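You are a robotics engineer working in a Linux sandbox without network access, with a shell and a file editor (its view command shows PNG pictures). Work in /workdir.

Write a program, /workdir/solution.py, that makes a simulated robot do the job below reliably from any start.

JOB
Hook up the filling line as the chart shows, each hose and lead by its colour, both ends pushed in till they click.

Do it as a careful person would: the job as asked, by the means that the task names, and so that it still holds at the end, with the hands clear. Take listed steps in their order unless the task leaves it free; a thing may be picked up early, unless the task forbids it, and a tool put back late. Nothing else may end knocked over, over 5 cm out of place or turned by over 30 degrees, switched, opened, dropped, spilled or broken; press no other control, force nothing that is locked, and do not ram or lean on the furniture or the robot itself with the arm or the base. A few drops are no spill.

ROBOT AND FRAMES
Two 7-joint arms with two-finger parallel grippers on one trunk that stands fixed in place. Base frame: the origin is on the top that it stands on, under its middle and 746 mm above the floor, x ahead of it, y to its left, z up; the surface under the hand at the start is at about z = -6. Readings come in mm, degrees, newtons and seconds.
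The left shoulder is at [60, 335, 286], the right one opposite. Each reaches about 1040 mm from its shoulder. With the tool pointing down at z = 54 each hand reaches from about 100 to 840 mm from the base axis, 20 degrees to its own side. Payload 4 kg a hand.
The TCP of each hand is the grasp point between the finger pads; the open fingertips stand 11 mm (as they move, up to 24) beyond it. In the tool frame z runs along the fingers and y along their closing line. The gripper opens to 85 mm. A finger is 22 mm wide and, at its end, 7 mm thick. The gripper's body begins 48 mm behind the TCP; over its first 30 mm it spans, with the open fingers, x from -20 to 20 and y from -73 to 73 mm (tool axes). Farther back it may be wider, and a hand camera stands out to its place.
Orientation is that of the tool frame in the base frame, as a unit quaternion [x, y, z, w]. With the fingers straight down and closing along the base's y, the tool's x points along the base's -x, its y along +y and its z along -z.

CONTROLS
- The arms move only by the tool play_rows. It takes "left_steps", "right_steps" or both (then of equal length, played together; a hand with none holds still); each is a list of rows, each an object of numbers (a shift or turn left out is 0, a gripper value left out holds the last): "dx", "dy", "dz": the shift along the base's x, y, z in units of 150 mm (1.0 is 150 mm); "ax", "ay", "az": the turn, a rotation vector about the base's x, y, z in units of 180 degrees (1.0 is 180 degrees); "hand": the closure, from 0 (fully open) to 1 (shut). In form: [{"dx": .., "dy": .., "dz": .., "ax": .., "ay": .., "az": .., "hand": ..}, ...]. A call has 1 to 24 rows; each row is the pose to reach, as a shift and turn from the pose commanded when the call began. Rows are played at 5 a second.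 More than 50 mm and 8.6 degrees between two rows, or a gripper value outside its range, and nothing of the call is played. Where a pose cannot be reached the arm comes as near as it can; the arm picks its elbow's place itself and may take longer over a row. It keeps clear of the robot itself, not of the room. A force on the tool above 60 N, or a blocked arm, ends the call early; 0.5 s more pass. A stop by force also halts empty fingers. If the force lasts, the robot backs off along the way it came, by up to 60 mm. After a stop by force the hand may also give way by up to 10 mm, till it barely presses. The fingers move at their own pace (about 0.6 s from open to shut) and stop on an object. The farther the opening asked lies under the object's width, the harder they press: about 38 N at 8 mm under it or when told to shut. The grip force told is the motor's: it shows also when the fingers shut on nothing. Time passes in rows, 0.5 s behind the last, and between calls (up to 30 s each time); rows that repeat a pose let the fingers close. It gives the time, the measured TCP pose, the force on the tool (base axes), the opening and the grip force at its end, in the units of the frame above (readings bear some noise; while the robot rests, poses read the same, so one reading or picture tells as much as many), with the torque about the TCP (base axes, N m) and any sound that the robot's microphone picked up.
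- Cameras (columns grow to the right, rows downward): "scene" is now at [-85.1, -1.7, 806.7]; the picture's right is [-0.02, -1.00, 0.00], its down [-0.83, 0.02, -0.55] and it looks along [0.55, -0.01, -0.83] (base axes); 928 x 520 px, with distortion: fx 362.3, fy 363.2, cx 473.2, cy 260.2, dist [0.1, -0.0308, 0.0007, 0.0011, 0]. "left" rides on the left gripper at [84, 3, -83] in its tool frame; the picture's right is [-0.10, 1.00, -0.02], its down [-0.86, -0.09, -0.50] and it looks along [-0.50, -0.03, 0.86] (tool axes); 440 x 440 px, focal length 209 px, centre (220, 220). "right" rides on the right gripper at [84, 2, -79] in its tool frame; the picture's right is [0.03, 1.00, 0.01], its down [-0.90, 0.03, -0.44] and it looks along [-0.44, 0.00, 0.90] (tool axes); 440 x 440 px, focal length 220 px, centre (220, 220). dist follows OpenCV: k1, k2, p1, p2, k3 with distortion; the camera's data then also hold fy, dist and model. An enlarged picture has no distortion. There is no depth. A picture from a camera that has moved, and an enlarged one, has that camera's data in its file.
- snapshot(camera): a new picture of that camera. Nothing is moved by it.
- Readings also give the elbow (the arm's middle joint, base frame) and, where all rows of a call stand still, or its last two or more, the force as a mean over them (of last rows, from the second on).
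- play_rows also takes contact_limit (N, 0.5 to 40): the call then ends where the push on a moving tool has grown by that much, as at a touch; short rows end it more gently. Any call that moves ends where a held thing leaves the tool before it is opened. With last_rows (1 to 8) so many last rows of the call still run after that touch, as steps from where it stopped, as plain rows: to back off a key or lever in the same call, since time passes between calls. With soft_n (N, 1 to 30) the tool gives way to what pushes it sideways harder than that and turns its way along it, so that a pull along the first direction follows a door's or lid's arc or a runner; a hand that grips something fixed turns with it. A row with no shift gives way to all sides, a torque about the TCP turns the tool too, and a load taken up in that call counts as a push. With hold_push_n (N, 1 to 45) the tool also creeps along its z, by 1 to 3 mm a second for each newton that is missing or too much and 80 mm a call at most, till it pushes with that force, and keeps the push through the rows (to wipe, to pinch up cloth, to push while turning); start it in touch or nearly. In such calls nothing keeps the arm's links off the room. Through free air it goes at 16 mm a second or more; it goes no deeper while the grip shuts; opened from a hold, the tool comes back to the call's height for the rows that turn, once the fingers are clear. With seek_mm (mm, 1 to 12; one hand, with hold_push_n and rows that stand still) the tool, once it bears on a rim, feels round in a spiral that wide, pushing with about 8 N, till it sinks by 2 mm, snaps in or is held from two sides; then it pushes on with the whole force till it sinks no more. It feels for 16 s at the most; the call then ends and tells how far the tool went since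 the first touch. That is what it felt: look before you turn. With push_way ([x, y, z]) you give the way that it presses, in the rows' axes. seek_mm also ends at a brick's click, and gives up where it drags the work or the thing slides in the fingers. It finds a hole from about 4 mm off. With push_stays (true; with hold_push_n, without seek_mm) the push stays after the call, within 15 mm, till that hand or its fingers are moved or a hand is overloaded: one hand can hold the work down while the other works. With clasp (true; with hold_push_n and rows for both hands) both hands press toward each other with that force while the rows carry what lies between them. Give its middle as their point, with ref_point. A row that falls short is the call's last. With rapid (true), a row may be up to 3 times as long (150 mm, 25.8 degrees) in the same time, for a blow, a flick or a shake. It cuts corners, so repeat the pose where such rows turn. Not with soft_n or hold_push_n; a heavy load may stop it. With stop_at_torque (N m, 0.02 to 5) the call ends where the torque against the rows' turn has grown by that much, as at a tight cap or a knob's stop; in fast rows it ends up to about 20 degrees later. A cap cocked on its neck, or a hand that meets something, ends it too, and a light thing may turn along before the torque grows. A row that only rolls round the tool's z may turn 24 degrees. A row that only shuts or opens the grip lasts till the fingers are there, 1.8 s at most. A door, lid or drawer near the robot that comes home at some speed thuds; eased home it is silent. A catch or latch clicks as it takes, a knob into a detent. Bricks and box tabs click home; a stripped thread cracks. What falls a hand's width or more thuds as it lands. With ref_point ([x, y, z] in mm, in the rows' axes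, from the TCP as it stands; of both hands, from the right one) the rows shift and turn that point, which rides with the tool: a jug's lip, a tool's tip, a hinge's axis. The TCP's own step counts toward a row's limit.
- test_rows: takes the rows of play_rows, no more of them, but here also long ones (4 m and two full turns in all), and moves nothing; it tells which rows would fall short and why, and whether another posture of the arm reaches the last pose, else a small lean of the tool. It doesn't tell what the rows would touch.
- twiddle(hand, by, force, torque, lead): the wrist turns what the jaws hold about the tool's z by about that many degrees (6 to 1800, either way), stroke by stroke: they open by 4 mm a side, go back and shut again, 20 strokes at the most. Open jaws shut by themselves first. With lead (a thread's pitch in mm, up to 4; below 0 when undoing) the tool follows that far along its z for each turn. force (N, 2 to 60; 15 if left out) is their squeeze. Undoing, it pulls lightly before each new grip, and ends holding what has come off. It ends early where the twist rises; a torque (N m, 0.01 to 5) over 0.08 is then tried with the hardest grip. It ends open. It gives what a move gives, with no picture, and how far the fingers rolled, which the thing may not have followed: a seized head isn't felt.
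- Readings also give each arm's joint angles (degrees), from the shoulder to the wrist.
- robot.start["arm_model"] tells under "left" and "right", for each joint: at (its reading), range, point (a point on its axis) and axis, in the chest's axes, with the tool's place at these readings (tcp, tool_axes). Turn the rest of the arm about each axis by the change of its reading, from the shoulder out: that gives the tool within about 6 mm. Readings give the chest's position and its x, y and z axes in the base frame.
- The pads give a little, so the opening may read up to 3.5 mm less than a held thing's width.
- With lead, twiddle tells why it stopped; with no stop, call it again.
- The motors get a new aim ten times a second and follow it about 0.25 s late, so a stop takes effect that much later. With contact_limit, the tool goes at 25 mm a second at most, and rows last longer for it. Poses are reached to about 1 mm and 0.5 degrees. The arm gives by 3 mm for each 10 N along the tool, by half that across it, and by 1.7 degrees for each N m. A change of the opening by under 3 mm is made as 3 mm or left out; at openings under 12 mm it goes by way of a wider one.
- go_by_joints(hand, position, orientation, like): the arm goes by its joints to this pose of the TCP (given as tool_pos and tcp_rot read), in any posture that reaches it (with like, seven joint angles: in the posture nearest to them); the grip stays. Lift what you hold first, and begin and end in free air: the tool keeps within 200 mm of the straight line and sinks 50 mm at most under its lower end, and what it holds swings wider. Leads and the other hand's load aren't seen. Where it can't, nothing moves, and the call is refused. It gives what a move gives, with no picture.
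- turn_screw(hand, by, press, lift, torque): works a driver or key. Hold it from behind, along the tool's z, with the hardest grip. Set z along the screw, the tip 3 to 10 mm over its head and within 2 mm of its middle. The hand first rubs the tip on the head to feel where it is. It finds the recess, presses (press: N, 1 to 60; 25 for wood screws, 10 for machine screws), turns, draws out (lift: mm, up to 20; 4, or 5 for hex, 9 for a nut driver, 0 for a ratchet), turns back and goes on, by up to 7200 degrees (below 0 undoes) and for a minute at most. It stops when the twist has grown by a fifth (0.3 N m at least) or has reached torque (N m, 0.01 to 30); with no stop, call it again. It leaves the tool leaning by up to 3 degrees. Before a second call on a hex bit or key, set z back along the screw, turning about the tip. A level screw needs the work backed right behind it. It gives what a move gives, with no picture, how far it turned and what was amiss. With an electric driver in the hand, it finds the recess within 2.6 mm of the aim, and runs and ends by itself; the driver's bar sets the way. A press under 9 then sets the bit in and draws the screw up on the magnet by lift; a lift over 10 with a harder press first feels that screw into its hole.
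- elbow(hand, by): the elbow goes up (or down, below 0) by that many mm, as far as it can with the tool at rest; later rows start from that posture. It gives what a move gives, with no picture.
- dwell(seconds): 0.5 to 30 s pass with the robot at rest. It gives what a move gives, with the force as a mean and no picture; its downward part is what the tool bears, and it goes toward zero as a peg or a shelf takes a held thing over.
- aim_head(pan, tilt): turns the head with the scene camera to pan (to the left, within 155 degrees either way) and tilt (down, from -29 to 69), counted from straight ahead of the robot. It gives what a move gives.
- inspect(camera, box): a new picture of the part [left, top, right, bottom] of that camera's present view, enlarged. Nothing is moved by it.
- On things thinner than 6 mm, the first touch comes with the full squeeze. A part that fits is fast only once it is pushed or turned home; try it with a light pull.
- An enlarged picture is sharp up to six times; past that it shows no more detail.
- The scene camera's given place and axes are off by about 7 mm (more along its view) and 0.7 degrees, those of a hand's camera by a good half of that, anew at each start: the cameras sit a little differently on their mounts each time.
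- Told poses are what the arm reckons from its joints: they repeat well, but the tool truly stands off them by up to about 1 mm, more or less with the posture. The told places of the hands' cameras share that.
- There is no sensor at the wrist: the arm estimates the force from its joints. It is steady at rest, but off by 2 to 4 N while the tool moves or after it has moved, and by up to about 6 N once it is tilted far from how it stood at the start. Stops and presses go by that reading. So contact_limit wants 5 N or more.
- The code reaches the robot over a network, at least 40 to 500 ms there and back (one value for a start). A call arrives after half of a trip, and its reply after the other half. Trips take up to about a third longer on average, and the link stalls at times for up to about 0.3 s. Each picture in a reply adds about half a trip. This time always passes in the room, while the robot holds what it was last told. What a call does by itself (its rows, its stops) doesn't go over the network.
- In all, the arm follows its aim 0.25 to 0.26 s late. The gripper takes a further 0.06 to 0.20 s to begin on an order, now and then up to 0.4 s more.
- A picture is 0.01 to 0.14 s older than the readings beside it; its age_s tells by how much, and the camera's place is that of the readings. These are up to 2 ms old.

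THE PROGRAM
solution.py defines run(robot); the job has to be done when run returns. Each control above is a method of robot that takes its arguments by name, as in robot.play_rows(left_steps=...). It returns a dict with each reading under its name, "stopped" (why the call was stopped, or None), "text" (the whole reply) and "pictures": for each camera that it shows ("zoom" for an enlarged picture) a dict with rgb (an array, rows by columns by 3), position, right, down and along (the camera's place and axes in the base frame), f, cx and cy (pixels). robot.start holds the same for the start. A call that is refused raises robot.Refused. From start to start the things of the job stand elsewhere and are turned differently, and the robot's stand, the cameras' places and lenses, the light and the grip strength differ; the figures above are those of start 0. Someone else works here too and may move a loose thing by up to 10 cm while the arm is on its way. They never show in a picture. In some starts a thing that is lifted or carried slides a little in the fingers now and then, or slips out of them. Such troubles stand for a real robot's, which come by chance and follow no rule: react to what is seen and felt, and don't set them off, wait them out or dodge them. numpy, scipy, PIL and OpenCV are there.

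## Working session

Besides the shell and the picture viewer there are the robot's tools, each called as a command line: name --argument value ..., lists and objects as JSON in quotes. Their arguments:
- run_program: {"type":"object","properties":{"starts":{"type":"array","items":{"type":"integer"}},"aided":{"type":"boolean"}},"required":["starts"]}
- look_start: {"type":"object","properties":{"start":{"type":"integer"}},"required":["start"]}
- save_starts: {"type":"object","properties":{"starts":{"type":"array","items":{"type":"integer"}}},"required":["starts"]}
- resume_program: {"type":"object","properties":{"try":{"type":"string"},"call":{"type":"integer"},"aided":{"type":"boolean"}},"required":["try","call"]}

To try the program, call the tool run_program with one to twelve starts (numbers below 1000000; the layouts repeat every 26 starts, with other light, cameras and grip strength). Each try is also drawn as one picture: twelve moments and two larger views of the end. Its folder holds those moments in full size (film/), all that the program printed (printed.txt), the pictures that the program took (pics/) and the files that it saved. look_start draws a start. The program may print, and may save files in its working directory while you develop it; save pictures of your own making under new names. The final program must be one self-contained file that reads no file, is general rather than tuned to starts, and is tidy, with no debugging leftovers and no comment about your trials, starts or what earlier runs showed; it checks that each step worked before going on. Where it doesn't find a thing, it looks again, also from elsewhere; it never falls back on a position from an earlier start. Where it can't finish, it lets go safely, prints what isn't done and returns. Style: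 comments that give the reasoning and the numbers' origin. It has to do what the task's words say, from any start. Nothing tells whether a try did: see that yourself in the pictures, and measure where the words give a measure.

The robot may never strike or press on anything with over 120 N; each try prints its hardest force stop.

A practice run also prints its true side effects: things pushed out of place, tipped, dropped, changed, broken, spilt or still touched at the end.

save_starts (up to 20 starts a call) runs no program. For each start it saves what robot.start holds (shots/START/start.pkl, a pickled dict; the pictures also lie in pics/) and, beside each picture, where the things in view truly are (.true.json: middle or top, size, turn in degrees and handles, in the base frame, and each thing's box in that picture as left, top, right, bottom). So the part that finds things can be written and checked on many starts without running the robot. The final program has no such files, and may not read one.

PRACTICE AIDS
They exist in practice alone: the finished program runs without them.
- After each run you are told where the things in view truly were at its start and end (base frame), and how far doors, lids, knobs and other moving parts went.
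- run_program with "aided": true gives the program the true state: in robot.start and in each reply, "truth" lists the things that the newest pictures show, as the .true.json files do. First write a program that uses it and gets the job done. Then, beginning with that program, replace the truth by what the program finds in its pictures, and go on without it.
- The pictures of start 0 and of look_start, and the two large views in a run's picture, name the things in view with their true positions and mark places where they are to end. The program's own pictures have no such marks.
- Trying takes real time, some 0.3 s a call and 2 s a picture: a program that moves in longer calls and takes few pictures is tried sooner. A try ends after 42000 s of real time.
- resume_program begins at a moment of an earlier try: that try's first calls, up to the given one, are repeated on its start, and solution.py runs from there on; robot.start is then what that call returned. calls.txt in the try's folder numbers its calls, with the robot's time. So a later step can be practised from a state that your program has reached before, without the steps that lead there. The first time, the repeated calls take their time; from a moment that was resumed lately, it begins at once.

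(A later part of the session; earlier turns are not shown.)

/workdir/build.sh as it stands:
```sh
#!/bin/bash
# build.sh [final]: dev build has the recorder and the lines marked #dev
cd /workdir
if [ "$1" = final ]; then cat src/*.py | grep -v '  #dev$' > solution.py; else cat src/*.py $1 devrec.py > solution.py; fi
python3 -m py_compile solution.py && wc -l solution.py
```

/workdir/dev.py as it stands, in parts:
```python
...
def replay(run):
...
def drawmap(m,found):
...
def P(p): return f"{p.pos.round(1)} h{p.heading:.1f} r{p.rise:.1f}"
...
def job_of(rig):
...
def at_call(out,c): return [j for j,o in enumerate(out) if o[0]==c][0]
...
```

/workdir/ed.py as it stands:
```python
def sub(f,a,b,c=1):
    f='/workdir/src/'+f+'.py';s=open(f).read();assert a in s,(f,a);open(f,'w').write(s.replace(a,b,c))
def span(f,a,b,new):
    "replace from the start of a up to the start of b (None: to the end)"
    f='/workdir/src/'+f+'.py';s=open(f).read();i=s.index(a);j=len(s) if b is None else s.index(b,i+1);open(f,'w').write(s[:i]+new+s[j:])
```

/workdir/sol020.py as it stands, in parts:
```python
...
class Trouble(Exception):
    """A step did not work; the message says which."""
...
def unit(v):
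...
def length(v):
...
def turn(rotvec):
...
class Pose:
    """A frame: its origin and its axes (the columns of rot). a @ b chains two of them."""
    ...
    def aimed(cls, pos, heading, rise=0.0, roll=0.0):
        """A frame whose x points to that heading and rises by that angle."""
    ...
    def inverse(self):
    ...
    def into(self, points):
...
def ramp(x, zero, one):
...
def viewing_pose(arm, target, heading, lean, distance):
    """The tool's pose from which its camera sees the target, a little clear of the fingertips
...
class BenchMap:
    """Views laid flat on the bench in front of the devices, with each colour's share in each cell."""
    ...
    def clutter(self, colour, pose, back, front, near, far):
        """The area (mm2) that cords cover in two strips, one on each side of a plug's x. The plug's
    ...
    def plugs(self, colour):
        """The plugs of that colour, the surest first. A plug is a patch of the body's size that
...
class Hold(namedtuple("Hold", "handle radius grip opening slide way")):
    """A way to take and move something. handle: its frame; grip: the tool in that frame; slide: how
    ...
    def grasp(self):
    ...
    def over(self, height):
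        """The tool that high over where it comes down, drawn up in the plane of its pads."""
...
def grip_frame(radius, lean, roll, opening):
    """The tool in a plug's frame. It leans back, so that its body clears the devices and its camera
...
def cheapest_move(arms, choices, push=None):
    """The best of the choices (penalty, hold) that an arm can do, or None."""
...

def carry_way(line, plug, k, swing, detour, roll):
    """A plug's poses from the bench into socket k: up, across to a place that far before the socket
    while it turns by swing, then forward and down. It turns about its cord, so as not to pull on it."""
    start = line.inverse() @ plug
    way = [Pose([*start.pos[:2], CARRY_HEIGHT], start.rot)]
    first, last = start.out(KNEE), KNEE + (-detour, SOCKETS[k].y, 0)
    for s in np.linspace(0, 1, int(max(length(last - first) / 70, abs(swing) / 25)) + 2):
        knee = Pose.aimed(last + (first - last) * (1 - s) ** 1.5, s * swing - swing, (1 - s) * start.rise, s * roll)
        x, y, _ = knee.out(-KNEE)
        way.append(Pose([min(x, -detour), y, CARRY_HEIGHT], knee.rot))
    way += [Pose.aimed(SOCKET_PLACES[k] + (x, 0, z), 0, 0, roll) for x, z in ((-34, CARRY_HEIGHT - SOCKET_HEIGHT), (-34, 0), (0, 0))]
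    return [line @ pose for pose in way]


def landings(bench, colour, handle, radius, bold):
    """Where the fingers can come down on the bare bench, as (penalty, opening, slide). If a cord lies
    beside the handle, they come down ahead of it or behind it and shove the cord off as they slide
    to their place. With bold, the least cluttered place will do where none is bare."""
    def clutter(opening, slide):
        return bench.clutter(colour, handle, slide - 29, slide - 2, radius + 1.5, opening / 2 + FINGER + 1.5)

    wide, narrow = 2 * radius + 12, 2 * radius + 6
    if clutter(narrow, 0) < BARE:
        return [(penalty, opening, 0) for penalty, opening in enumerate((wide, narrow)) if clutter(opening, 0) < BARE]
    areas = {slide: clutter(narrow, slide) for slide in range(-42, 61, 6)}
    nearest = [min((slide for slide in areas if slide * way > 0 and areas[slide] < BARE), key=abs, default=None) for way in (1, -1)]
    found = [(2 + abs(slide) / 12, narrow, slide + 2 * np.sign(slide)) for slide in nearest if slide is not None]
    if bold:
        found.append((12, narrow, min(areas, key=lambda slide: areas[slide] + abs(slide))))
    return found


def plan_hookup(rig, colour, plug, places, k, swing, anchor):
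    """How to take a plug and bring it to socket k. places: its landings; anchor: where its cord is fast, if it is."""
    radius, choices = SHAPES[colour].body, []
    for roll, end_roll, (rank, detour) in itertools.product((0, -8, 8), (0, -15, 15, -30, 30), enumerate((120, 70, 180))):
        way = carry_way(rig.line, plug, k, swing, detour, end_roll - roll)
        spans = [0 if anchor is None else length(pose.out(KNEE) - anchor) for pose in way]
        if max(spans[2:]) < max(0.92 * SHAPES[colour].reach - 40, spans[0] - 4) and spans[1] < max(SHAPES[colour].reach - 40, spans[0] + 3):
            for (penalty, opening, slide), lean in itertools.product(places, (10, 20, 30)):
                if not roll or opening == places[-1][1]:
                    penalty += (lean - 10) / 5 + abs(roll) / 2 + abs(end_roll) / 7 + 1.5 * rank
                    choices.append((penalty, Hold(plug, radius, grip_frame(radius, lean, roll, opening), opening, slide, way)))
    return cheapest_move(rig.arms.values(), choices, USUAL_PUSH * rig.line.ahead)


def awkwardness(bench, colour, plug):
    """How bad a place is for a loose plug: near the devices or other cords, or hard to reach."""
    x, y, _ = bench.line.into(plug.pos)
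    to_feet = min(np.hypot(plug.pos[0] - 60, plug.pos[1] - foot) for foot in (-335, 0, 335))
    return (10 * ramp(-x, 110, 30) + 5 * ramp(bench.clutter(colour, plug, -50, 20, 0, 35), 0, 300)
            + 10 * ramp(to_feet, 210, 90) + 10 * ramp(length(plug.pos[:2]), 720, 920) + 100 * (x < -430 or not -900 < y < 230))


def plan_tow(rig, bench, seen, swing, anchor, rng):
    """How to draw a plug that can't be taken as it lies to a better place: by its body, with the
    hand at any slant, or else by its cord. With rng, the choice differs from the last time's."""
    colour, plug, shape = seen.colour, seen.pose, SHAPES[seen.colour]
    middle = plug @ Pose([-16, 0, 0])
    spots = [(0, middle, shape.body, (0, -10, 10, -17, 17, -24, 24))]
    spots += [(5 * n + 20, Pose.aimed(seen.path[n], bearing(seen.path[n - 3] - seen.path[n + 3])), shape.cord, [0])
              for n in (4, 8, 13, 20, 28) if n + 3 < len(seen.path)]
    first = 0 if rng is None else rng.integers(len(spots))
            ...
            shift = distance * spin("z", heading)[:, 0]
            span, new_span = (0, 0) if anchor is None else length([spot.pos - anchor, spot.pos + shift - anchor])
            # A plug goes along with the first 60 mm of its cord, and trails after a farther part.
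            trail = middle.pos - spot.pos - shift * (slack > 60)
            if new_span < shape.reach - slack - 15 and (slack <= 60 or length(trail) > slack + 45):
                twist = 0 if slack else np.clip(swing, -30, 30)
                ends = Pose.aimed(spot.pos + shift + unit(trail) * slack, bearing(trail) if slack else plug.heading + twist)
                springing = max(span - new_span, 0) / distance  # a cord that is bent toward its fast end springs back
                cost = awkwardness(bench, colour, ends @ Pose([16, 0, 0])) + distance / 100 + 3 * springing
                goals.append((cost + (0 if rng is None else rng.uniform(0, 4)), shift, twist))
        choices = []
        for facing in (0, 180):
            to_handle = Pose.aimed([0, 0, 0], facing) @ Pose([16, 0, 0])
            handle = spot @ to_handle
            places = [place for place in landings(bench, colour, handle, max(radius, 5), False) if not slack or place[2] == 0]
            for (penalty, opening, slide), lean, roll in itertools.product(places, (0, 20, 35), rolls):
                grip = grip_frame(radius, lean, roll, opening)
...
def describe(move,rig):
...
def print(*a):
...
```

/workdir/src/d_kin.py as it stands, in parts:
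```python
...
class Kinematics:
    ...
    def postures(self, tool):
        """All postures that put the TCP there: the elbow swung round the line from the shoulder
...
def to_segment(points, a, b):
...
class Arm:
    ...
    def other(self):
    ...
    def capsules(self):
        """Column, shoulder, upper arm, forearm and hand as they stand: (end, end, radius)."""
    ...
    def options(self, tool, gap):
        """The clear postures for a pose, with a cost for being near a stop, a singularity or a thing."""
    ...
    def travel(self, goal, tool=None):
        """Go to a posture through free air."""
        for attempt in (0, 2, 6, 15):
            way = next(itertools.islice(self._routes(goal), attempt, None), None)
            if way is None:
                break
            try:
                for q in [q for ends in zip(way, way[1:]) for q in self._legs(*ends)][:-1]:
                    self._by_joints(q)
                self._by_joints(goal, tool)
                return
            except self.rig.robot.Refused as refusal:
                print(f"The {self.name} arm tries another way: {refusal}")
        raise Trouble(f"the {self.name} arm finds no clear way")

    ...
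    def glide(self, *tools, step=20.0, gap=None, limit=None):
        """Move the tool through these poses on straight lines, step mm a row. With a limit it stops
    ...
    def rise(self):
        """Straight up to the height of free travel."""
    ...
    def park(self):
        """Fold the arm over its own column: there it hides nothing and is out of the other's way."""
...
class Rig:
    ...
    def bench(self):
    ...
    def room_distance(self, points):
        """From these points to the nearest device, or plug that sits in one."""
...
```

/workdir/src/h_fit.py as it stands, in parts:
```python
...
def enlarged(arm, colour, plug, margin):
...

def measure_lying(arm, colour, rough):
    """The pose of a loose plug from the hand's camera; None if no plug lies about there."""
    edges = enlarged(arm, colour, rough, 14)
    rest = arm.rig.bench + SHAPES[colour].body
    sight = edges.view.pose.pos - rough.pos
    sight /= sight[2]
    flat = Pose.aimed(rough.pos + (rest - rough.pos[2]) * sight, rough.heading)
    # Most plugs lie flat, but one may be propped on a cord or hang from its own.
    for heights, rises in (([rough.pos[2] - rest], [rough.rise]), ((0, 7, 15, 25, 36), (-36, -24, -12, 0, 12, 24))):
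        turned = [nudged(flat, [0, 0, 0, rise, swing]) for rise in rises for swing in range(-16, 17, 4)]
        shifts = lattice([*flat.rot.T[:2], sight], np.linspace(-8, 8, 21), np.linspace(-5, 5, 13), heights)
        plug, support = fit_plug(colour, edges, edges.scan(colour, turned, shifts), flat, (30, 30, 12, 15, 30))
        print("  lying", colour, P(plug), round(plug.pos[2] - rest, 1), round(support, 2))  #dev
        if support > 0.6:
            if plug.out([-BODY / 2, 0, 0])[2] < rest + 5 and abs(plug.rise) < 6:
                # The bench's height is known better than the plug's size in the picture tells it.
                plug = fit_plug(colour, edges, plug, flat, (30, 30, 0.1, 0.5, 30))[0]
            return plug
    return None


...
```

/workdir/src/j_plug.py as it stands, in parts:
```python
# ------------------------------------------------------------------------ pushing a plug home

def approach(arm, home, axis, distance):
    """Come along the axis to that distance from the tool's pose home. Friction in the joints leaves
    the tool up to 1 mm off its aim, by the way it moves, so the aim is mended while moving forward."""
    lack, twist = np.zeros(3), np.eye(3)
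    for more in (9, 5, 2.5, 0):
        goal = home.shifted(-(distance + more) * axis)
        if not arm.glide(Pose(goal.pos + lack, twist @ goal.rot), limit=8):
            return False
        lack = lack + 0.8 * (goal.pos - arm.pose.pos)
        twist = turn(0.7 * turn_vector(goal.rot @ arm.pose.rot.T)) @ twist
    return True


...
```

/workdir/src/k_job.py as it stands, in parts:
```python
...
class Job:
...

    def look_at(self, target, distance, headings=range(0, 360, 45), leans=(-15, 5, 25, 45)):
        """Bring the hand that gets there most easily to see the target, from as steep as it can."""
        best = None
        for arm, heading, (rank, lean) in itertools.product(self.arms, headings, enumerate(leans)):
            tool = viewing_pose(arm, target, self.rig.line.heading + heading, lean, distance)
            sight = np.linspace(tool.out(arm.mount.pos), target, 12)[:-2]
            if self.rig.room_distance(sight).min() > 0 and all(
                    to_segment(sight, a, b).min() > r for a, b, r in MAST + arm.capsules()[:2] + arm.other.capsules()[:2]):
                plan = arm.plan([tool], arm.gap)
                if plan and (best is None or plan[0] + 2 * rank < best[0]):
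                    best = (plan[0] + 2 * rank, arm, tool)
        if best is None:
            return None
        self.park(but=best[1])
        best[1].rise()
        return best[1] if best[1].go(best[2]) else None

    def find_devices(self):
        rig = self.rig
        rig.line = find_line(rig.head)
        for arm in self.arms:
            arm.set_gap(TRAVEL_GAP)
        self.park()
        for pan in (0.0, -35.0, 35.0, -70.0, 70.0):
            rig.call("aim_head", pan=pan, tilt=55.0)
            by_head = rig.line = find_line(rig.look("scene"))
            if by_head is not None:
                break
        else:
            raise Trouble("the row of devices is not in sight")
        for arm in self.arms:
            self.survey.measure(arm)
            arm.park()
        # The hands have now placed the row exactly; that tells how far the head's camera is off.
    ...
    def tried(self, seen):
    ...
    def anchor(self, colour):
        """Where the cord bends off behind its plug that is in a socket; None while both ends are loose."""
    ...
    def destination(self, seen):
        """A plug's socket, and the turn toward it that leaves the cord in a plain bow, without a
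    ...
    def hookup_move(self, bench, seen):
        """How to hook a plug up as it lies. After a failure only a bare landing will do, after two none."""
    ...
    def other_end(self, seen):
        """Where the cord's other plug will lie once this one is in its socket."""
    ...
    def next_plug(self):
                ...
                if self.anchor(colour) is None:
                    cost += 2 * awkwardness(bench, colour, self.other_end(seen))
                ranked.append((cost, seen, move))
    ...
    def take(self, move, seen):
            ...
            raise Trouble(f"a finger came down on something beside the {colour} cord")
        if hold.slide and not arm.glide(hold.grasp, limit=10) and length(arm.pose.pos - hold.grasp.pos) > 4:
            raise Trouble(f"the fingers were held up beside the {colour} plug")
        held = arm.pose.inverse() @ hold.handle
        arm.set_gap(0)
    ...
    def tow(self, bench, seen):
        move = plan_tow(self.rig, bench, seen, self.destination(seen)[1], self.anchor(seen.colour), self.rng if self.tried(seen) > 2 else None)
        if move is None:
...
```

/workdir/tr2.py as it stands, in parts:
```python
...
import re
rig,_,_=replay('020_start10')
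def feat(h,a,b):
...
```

```bash
cd /workdir && cat > t16.py <<'E'
from dev import *
run='020_start10'
rig,out,view=replay(run);J=job_of(rig)
for call,plugged in ((37,[]),(451,range(2,12)),(617,[0,*range(2,12)])):
    rig.plugged={k:True for k in plugged}
    j=at_call(out,call);vs=[view(j-1),view(j)];b=BenchMap(rig,vs,4)
    found=b.plugs('red')
    for s in found:
        l=rig.line.inverse()@s.pose;t=time.time();m=J.hookup_move(b,s)
        print(call,P(l),round(s.score,2),J.destination(s),landings(b,'red',s.pose,8,True),m and describe(m,rig),round(time.time()-t,1))
    cv2.imwrite(f'v/m{call}.png',drawmap(b,found)[:330,100:620])
cv2.imwrite('v/a.png',np.hstack([cv2.imread(f'v/m{c}.png') for c in (37,451,617)]))
E
rm -f v/a.png; python3 t16.py
```

```text
37 [-119.8 -121.3    8. ] h-120.0 r0.0 1.0 (1, 120.0) [(0, 28, 0), (1, 22, 0)] None 0.3
37 [-43.2 135.4   8. ] h78.0 r0.0 0.82 (0, -78.00000000000001) [(0, 28, 0), (1, 22, 0)] None 0.3
617 [-43. 106.   8.] h42.0 r0.0 0.79 (1, 318.0) [(0, 28, 0), (1, 22, 0)] None 0.1
```

View /workdir/v/a.png

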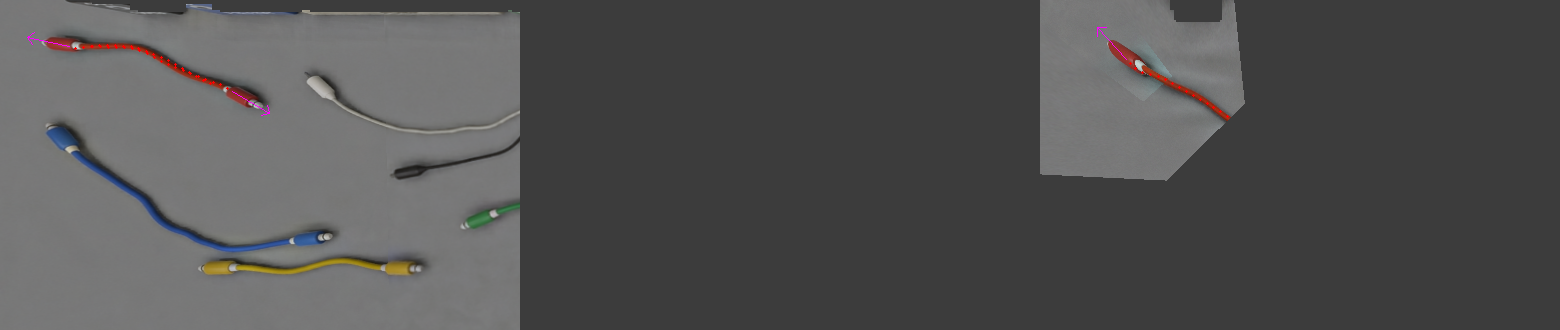

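```bash
cd /workdir && cat > t17.py <<'E'
from dev import *
run='020_start10'
rig,out,view=replay(run);J=job_of(rig);view(at_call(out,37))
k=rig.arms['right'].kin;print(k.upper,k.fore,k.hand,k.low,k.high)
for x,y,h in ((-112,-121,-120),(-160,-160,-118),(-150,-167,-95),(-205,-134,-124)):
  plug=rig.line@Pose.aimed([x,y,8],h);print(x,y,h)
  for lean in (0,5,10):
    for roll in (0,-8,8):
      hold=Hold(plug,8,grip_frame(8,lean,roll,22),22,0,carry_way(rig.line,plug,1,-h,70,15-roll))
      print(' ',lean,roll,[[len(a.options(t,22)[0]) for t in [hold.over(LOOK),hold.over(HOVER),hold.grasp]+hold.tools] for a in J.arms])
E
python3 t17.py
```

```text
420.80890979137354 314.3933485422657 309.5000072031072 [-175. -126. -175.    2. -175. -117. -175.] [175. 126. 175. 145. 175. 117. 175.]
-112 -121 -120
  0 0 [[0, 0, 0, 0, 0, 0, 0, 0, 0, 0, 0, 0, 0], [0, 0, 0, 0, 0, 0, 26, 50, 51, 46, 42, 42, 0]]
  0 -8 [[0, 0, 0, 0, 0, 0, 0, 0, 0, 0, 0, 0, 0], [43, 42, 42, 42, 42, 52, 39, 54, 52, 46, 42, 42, 0]]
  0 8 [[0, 0, 0, 0, 0, 0, 0, 0, 0, 0, 0, 0, 0], [0, 0, 0, 0, 0, 0, 0, 50, 51, 46, 42, 42, 0]]
  5 0 [[0, 0, 0, 0, 0, 0, 0, 0, 0, 0, 0, 0, 0], [0, 0, 0, 0, 0, 0, 0, 0, 57, 49, 43, 43, 41]]
  5 -8 [[0, 0, 0, 0, 0, 0, 0, 0, 0, 0, 0, 0, 0], [17, 41, 41, 0, 0, 0, 0, 0, 61, 49, 43, 43, 41]]
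  5 8 [[0, 0, 0, 0, 0, 0, 0, 0, 0, 0, 0, 0, 0], [0, 0, 0, 0, 0, 0, 0, 0, 57, 49, 43, 43, 41]]
  10 0 [[0, 0, 0, 0, 0, 0, 0, 0, 0, 0, 0, 0, 0], [0, 0, 0, 0, 0, 0, 0, 0, 33, 55, 47, 47, 43]]
  10 -8 [[0, 0, 0, 0, 0, 0, 0, 0, 0, 0, 0, 0, 0], [0, 0, 0, 0, 0, 0, 0, 0, 0, 55, 47, 47, 43]]
  10 8 [[0, 0, 0, 0, 0, 0, 0, 0, 0, 0, 0, 0, 0], [0, 0, 0, 0, 0, 0, 0, 0, 73, 55, 47, 47, 43]]
-160 -160 -118
  0 0 [[0, 0, 0, 0, 0, 0, 0, 0, 0, 0, 0, 0, 0], [0, 75, 75, 3, 3, 29, 56, 50, 51, 46, 42, 42, 0]]
  0 -8 [[0, 0, 0, 0, 0, 0, 0, 0, 0, 0, 0, 0, 0], [47, 46, 48, 51, 51, 54, 47, 55, 52, 46, 42, 42, 0]]
  0 8 [[0, 0, 0, 0, 0, 0, 0, 0, 0, 0, 0, 0, 0], [0, 0, 0, 0, 0, 0, 58, 49, 51, 46, 42, 42, 0]]
  5 0 [[0, 0, 0, 0, 0, 0, 0, 0, 0, 0, 0, 0, 0], [0, 0, 0, 0, 0, 0, 0, 0, 57, 49, 43, 43, 41]]
  5 -8 [[0, 0, 0, 0, 0, 0, 0, 0, 0, 0, 0, 0, 0], [46, 45, 47, 49, 49, 0, 0, 0, 61, 49, 43, 43, 41]]
  5 8 [[0, 0, 0, 0, 0, 0, 0, 0, 0, 0, 0, 0, 0], [0, 0, 0, 0, 0, 0, 0, 66, 57, 49, 43, 43, 41]]
  10 0 [[0, 0, 0, 0, 0, 0, 0, 0, 0, 0, 0, 0, 0], [0, 0, 0, 0, 0, 0, 0, 0, 69, 55, 47, 47, 43]]
  10 -8 [[0, 0, 0, 0, 0, 0, 0, 0, 0, 0, 0, 0, 0], [36, 51, 51, 0, 0, 0, 0, 0, 0, 55, 47, 47, 43]]
  10 8 [[0, 0, 0, 0, 0, 0, 0, 0, 0, 0, 0, 0, 0], [0, 0, 0, 0, 0, 0, 0, 0, 73, 55, 47, 47, 43]]
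-150 -167 -95
  0 0 [[0, 0, 0, 0, 0, 0, 0, 0, 0, 0, 0, 0], [0, 75, 71, 75, 75, 56, 51, 50, 46, 42, 42, 0]]
  0 -8 [[0, 0, 0, 0, 0, 0, 0, 0, 0, 0, 0, 0], [38, 36, 35, 43, 43, 41, 58, 52, 46, 42, 42, 0]]
  0 8 [[0, 0, 0, 0, 0, 0, 0, 0, 0, 0, 0, 0], [0, 0, 0, 0, 0, 58, 49, 51, 46, 42, 42, 0]]
  5 0 [[0, 0, 0, 0, 0, 0, 0, 0, 0, 0, 0, 0], [0, 0, 0, 0, 0, 0, 0, 59, 49, 43, 43, 41]]
  5 -8 [[0, 0, 0, 0, 0, 0, 0, 0, 0, 0, 0, 0], [26, 53, 55, 49, 49, 0, 0, 67, 49, 43, 43, 41]]
  5 8 [[0, 0, 0, 0, 0, 0, 0, 0, 0, 0, 0, 0], [0, 0, 0, 0, 0, 0, 29, 57, 49, 43, 43, 41]]
  10 0 [[0, 0, 0, 0, 0, 0, 0, 0, 0, 0, 0, 0], [0, 0, 0, 0, 0, 0, 0, 0, 55, 47, 47, 43]]
  10 -8 [[0, 0, 0, 0, 0, 0, 0, 0, 0, 0, 0, 0], [0, 0, 0, 0, 0, 0, 0, 0, 55, 47, 47, 43]]
  10 8 [[0, 0, 0, 0, 0, 0, 0, 0, 0, 0, 0, 0], [0, 0, 0, 0, 0, 0, 0, 73, 55, 47, 47, 43]]
-205 -134 -124
  0 0 [[0, 0, 0, 0, 0, 0, 0, 0, 0, 0, 0, 0, 0], [0, 0, 0, 0, 0, 0, 0, 57, 51, 46, 42, 42, 0]]
  0 -8 [[0, 0, 0, 0, 0, 0, 0, 0, 0, 0, 0, 0, 0], [76, 76, 76, 0, 0, 0, 0, 63, 50, 46, 42, 42, 0]]
  0 8 [[0, 0, 0, 0, 0, 0, 0, 0, 0, 0, 0, 0, 0], [0, 0, 0, 0, 0, 0, 0, 56, 51, 46, 42, 42, 0]]
  5 0 [[0, 0, 0, 0, 0, 0, 0, 0, 0, 0, 0, 0, 0], [0, 0, 0, 0, 0, 0, 0, 0, 63, 49, 43, 43, 41]]
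  5 -8 [[0, 0, 0, 0, 0, 0, 0, 0, 0, 0, 0, 0, 0], [0, 0, 0, 0, 0, 0, 0, 0, 69, 49, 43, 43, 41]]
  5 8 [[0, 0, 0, 0, 0, 0, 0, 0, 0, 0, 0, 0, 0], [0, 0, 0, 0, 0, 0, 0, 0, 61, 49, 43, 43, 41]]
  10 0 [[0, 0, 0, 0, 0, 0, 0, 0, 0, 0, 0, 0, 0], [0, 0, 0, 0, 0, 0, 0, 0, 0, 55, 47, 47, 43]]
  10 -8 [[0, 0, 0, 0, 0, 0, 0, 0, 0, 0, 0, 0, 0], [0, 0, 0, 0, 0, 0, 0, 0, 0, 55, 47, 47, 43]]
  10 8 [[0, 0, 0, 0, 0, 0, 0, 0, 0, 0, 0, 0, 0], [0, 0, 0, 0, 0, 0, 0, 0, 73, 55, 47, 47, 43]]
```

```bash
cd /workdir && cat > t17.py <<'E'
from dev import *
run='020_start10'
rig,out,view=replay(run);J=job_of(rig);view(at_call(out,37))
target=rig.line.out([-44,134,8]);print(target)
for arm in J.arms:
  for h in (0,45,90,135):
    for lean in (25,45,55):
      tool=viewing_pose(arm,target,rig.line.heading+h,lean,230);q=arm.kin.postures(tool)
      print(arm.name,h,lean,tool.pos.round(),tool.out(arm.mount.pos).round(),length(tool.out([0,0,-309])-arm.kin.shoulder).round(),len(q),len(arm.options(tool,34)[0]))
E
python3 t17.py
```

```text
[ 997.11 -150.39    2.49]
left 0 25 [995. -91. 119.] [1000.   18.  159.] 988.0 0 0
left 0 45 [996. -55.  92.] [1001.   61.   92.] 955.0 0 0
left 0 55 [996. -41.  74.] [1001.   74.   54.] 948.0 0 0
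left 45 25 [ 954. -110.  119.] [880. -29. 159.] 882.0 0 0
left 45 45 [929. -84.  92.] [850.   2.  92.] 762.0 0 0
left 45 55 [919. -74.  74.] [841.  11.  54.] 719.0 64 64
left 90 25 [ 938. -152.  119.] [ 829. -148.  159.] 896.0 0 0
left 90 45 [ 902. -152.   92.] [ 785. -147.   92.] 786.0 0 0
left 90 55 [ 887. -151.   74.] [ 773. -147.   54.] 748.0 0 0
left 135 25 [ 957. -194.  119.] [ 876. -267.  159.] 1017.0 0 0
left 135 45 [ 931. -219.   92.] [ 845. -298.   92.] 1000.0 0 0
left 135 55 [ 920. -229.   74.] [ 836. -306.   54.] 1001.0 0 0
right 0 25 [993. -89. 120.] [1000.   18.  159.] 1013.0 0 0
right 0 45 [994. -53.  92.] [1001.   61.   92.] 1061.0 0 0
right 0 55 [994. -39.  74.] [1001.   74.   54.] 1086.0 0 0
right 45 25 [ 951. -110.  120.] [880. -29. 159.] 867.0 0 0
right 45 45 [926. -84.  92.] [850.   2.  92.] 821.0 0 0
right 45 55 [916. -74.  74.] [841.  11.  54.] 810.0 0 0
right 90 25 [ 936. -154.  120.] [ 829. -148.  159.] 775.0 0 0
right 90 45 [ 900. -154.   92.] [ 785. -147.   92.] 647.0 57 0
right 90 55 [ 885. -153.   74.] [ 773. -147.   54.] 601.0 69 0
right 135 25 [ 957. -196.  120.] [ 876. -267.  159.] 812.0 0 0
right 135 45 [ 930. -222.   92.] [ 845. -298.   92.] 715.0 54 0
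right 135 55 [ 920. -231.   74.] [ 836. -306.   54.] 684.0 62 0
```

```bash
cd /workdir && cat t10.py && python3 - <<'E'
from ed import *
sub('d_kin','for attempt in (0, 2, 6, 15):','for attempt in (0, 3, 15, 50, 120, 200):')
span('i_move','def carry_way','def landings','''def carry_way(line, plug, k, swing, detour, roll):
    """A plug's poses from the bench into socket k: up, across to a place that far before the socket
    while it turns by swing, then forward and down. It turns about its cord, so as not to pull on it."""
    start = line.inverse() @ plug
    way = [Pose([*start.pos[:2], CARRY_HEIGHT], start.rot)]
    first, last = start.out(KNEE), KNEE + (-detour, SOCKETS[k].y, 0)
    for s in np.linspace(0, 1, int(max(length(last - first) / 70, abs(swing) / 25)) + 2):
        knee = Pose.aimed(last + (first - last) * (1 - s) ** 1.5, s * swing - swing, (1 - s) * start.rise, s * roll)
        x, y, _ = knee.out(-KNEE)
        way.append(Pose([min(x, -detour), y, CARRY_HEIGHT], knee.rot))
    way += [Pose.aimed(SOCKET_PLACES[k] + (x, 0, z), 0, 0, roll) for x, z in ((-34, CARRY_HEIGHT - SOCKET_HEIGHT), (-34, 0), (0, 0))]
    way = [line @ pose for pose in way]
    for pose in way[:-4]:  # far out, the arm reaches that high only with its wrist drawn back
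        pose.rot = turn(15 * ramp(length(pose.pos), 550, 750) * unit(np.cross(pose.pos, UP))) @ pose.rot
    return way


''')
span('i_move','def plan_hookup','def plan_tow','''def plan_hookup(rig, colour, plug, places, k, swing, anchor):
    """How to take a plug and bring it to socket k. places: its landings; anchor: where its cord is fast, if it is."""
    radius, choices = SHAPES[colour].body, []
    slack = 0.92 * SHAPES[colour].reach - 40  # up to this span between its knees the cord isn't taut
    for roll, end_roll, (rank, detour) in itertools.product((0, -8, 8), (0, -15, 15, -30, 30), enumerate((120, 70, 180))):
        way = carry_way(rig.line, plug, k, swing, detour, end_roll - roll)
        spans = [0 if anchor is None else length(pose.out(KNEE) - anchor) for pose in way]
        if spans[-4] < slack and max(spans) < max(slack, spans[0] + 5):
            for (penalty, opening, slide), (lean, dislike) in itertools.product(places, ((10, 0), (20, 2), (30, 4), (5, 4))):
                if not roll or opening == places[-1][1]:
                    penalty += dislike + abs(roll) / 2 + abs(end_roll) / 7 + 1.5 * rank
                    choices.append((penalty, Hold(plug, radius, grip_frame(radius, lean, roll, opening), opening, slide, way)))
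    return cheapest_move(rig.arms.values(), choices, USUAL_PUSH * rig.line.ahead)


def awkwardness(rig, bench, colour, plug, k):
    """How bad a place is for a loose plug that belongs in socket k: near the devices, other cords
    or the robot's feet, or too far for the arm that reaches that socket."""
    x, y, _ = rig.line.into(plug.pos)
    feet = np.array([arm.kin.shoulder[:2] for arm in rig.arms.values()])
    wrist, socket = plug.out([-70, 0, 0])[:2], rig.line.out(SOCKET_PLACES[k])[:2]  # the wrist reaches out 730 mm
    stretch = (ramp(length(wrist - feet), 620, 940) + ramp(length(socket - feet), 780, 1100)).min()
    to_feet = min(*length(plug.pos[:2] - feet), length(plug.pos[:2]))
    return (10 * ramp(-x, 110, 30) + 5 * ramp(bench.clutter(colour, plug, -50, 20, 0, 35), 0, 300)
            + 10 * ramp(to_feet, 210, 90) + 15 * stretch + 100 * (x < -430 or not -900 < y < 230))


''')
sub('i_move','def plan_tow(rig, bench, seen, swing, anchor, rng):','def plan_tow(rig, bench, seen, k, swing, anchor, rng):')
sub('i_move','awkwardness(bench, colour, ends @ Pose([16, 0, 0]))','awkwardness(rig, bench, colour, ends @ Pose([16, 0, 0]), k)')
sub('k_job','plan_tow(self.rig, bench, seen, self.destination(seen)[1], self.anchor(seen.colour), self.rng if self.tried(seen) > 2 else None)',
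 'plan_tow(self.rig, bench, seen, *self.destination(seen), self.anchor(seen.colour), self.rng if self.attempts[seen.colour] > 3 else None)')
sub('k_job','''                    cost += 2 * awkwardness(bench, colour, self.other_end(seen))''',
'''                    other_socket = sum(self.wiring[colour]) - self.destination(seen)[0]
                    cost += 2 * awkwardness(self.rig, bench, colour, self.other_end(seen), other_socket)''')
span('k_job','    def look_at','    def find_devices','''    def look_at(self, target, distance, headings=range(0, 360, 45), leans=(-15, 5, 25, 45)):
        """Bring the hand that gets there most easily to see the target, from as steep as it can."""
        best = None
        for arm, heading, (rank, lean) in itertools.product(self.arms, headings, enumerate(leans)):
            tool = viewing_pose(arm, target, self.rig.line.heading + heading, lean, distance)
            sight = np.linspace(tool.out(arm.mount.pos), target, 12)[:-2]
            if self.rig.room_distance(sight).min() > 0 and all(
                    to_segment(sight, a, b).min() > r for a, b, r in MAST + arm.capsules()[:2] + arm.other.capsules()[:2]):
                plan = arm.plan([tool], arm.gap)
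                if plan and (best is None or plan[0] + 2 * rank < best[0]):
                    best = (plan[0] + 2 * rank, arm, tool)
        if best is None:
            return self.look_at(target, distance + 100, headings, leans) if distance < 450 else None
        self.park(but=best[1])
        best[1].rise()
        return best[1] if best[1].go(best[2]) else None

''')
span('k_job','''        if hold.slide and not arm.glide(hold.grasp''','        held = arm.pose.inverse()','''        if hold.slide:
            hold = slide_along(arm, colour, hold, plug)
''')
sub('j_plug','def approach(','''def slide_along(arm, colour, hold, plug):
    """Slide the open fingers to their place beside a plug. The cord that they shove off may take
    the plug along, so they look and follow it. Gives the hold as it then is."""
    for _ in range(4):
        if not arm.glide(hold.grasp, limit=10) and length(arm.pose.pos - hold.grasp.pos) > 4:
            break
        now = measure_lying(arm, colour, plug, 28)
        if now is None:
            break
        hold, plug = hold._replace(handle=now @ plug.inverse() @ hold.handle), now
        if abs((arm.pose.pos - hold.grasp.pos) @ plug.ahead) < 2.5:
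            return hold
    raise Trouble(f"the fingers did not get beside the {colour} plug")


def approach(''')
sub('j_plug','# ------------------------------------------------------------------------ pushing a plug home','# ------------------------------------------------------------ taking a plug and pushing it home')
sub('h_fit','''def measure_lying(arm, colour, rough):
    """The pose of a loose plug from the hand's camera; None if no plug lies about there."""
    edges = enlarged(arm, colour, rough, 14)''','''def measure_lying(arm, colour, rough, play=8):
    """The pose of a loose plug from the hand's camera; None if no plug lies about there, within
    that play along its axis."""
    edges = enlarged(arm, colour, rough, play + 6)''')
sub('h_fit','np.linspace(-8, 8, 21)','np.arange(-play, play + 0.1, 0.8)')
E
./build.sh && time python3 t10.py
```

```text
from dev import *
for r in sorted(glob.glob('runs/01[34]_*')):
    r=os.path.basename(r);rig,out,view=replay(r);L=rig.line
    L0=find_line(view(0));mid=np.array([0,-350,40.]);e=rig.head.pose.pos
    a=L0.out(mid);b=L.out(mid);a=e+(a-e)*(b[2]-e[2])/(a[2]-e[2]);sh=b-a
    vs=[view(2),view(3)]
    for v in vs: v.pose=v.pose.shifted(sh)
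    m=BenchMap(rig,vs,4);J=Job.__new__(Job);J.rig=rig;J.arms=list(rig.arms.values());J.survey=Survey(rig);J.wiring={'red':[0,1],'yellow':[2,3],'blue':[4,8],'green':[5,9],'white':[6,10],'black':[7,11]};J.loose=[];J.visited=[];J.take_in(m)
    txt=[];t=time.time()
    for s in J.loose:
        if s.score<.6: continue
        mv=J.hookup_move(m,s)
        if mv: txt.append(f"{s.colour[:3]}{mv.arm.name[0].upper()}{mv.cost:.0f}"+(f"s{mv.hold.slide}" if mv.hold.slide else ""))
        else:
            tw=plan_tow(rig,m,s,J.destination(s)[1],None,None)
            txt.append(f"[{s.colour[:3]}{J.destination(s)[0]} {L.into(s.pose.pos)[:2].round()} {len(landings(m,s.colour,s.pose,8,False))} tow{tw and tw.hold.radius}]")
    print(r[9:],round(time.time()-t),' '.join(txt),flush=True)
1873 solution.pyTraceback (most recent call last):
  File "/workdir/t10.py", line 15, in <module>
    tw=plan_tow(rig,m,s,J.destination(s)[1],None,None)
TypeError: plan_tow() missing 1 required positional argument: 'rng'

real	0m2.652s
user	0m2.762s
sys	0m0.100s
```

```bash
cd /workdir && sed -i 's/J.destination(s)\[1\],None,None/*J.destination(s),None,None/' t10.py && time python3 t10.py; cat t14.py
```

```text
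10 7 redR18 [red0 [-43. 134.] 2 tow3.5] yelL7 yelL10 bluL6 [blu4 [-153.  128.] 2 tow3.5] greL8 greR3 whiR4 whiR7s26 blaR3 blaL6
24 3 redR4 redL4 yelL4 yelL4 bluR4 bluL6 greL4 whiR4 whiL5 blaR6 blaL3
0 8 redR12 redR15 yelL9 yelL15 bluL5 bluL15 greR6 greR3 whiR4 whiR4 blaR3 blaL17
1 8 redR7 redR4 yelR5 yelL4 bluL4 bluR6 greL7 whiR16 whiL3 blaR10 blaL5
11 9 redL11s56 redL5 yelL4 yelL7 bluL8 bluR4 greL14 greR6 whiR7 [whi10 [ -70. -788.] 2 tow7] blaR6 blaL4
12 5 redL7s8 redL4 yelL4 yelL4 bluL6 bluR4 greR7 whiL6 whiR13 blaR13 blaL3
13 2 redR4 redL4 yelR5 yelL4 bluR4 bluL5 greL5 whiR5 whiL4 blaL3
14 5 redL7 redL14 yelL5 yelL10 bluL5 bluL9 greR6 greR4 whiR7s26 blaR3
17 6 redR4 redL4 yelL4 yelR4 bluL5 bluR7 greR6 greR6 whiR6 [whi6 [ -38. -197.] 2 tow7] blaL3 [bla11 [ -41. -719.] 2 tow7]
21 7 redR8 [red1 [ -43. -270.] 2 tow8] yelR6 yelR4 bluL9 bluR5 greL4 [gre9 [-303. -633.] 2 tow8] whiR4 whiL3 blaR5 blaL3
22 5 redL8 redR6s14 yelR4 yelL4 bluR5 bluR8 greL6 greL9 whiL5 whiL3 blaR7 blaL4
25 4 redR4 redR3 yelR4 yelR4 bluL4 bluR4 greL8 greR6 whiR6 whiL8 [whi6 [-442. -604.] 2 tow7] blaL3
4 5 redR12 redL13 yelL15 [yel2 [-178.  145.] 2 tow8] bluL5 bluL17s14 greR3 whiR6s8 whiR4 blaR3
5 4 redR4 redL3 yelR4 yelR3 bluR9 bluL4 greL4 whiR12 whiL4 blaR7 blaL4
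# smoke test of the planning branches
from dev import *
rig,out,view=replay('018_start13');L=rig.line;J=job_of(rig);rig.plugged={k:True for k in (0,1,2,3,4,8,7,11,10)};J.rng=np.random.default_rng(0)
j=at_call(out,419);m=BenchMap(rig,[view(j)]);s=m.plugs('white')[0]
for t in range(6):
    mv=J.hookup_move(m,s);print(t,mv and describe(mv,rig))
    if not mv: mv=plan_tow(rig,m,s,0,J.anchor('white'),J.rng if t>2 else None);print('  tow',mv and (mv.hold.radius,describe(mv,rig)))
    J.visited.append(('white',s.pose.pos))
a=rig.arms['left'];print(len(a._legs(a.joints,a.joints+60)),len(a._legs(a.joints,a.joints)))
real	1m32.675s
user	1m32.694s
sys	0m0.260s
```

```bash
cd /workdir && sed -i "s/plan_tow(rig,m,s,0,/plan_tow(rig,m,s,6,0,/" t14.py && python3 t14.py && python3 -m pyflakes solution.py 2>/dev/null | head
```

```text
0 at [-131. -303.    7.] h90 lean 10 roll 0 endroll 0 open 20 slide 14 cost 5.3 to [-120. -360.]
1 at [-131. -303.    7.] h90 lean 10 roll 0 endroll 0 open 20 slide 14 cost 5.3 to [-120. -360.]
2 None
  tow (7, 'at [-131. -303.    7.] h90 lean 0 roll 0 endroll 0 open 20 slide 14 cost 4.3 to [-191. -305.]')
3 None
  tow (7, 'at [-131. -303.    7.] h90 lean 0 roll 0 endroll 0 open 20 slide 14 cost 5.9 to [-191. -305.]')
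4 at [-131. -303.    7.] h90 lean 10 roll 0 endroll 0 open 20 slide 14 cost 5.3 to [-120. -360.]
5 at [-131. -303.    7.] h90 lean 10 roll 0 endroll 0 open 20 slide 14 cost 5.3 to [-120. -360.]
3 1
```

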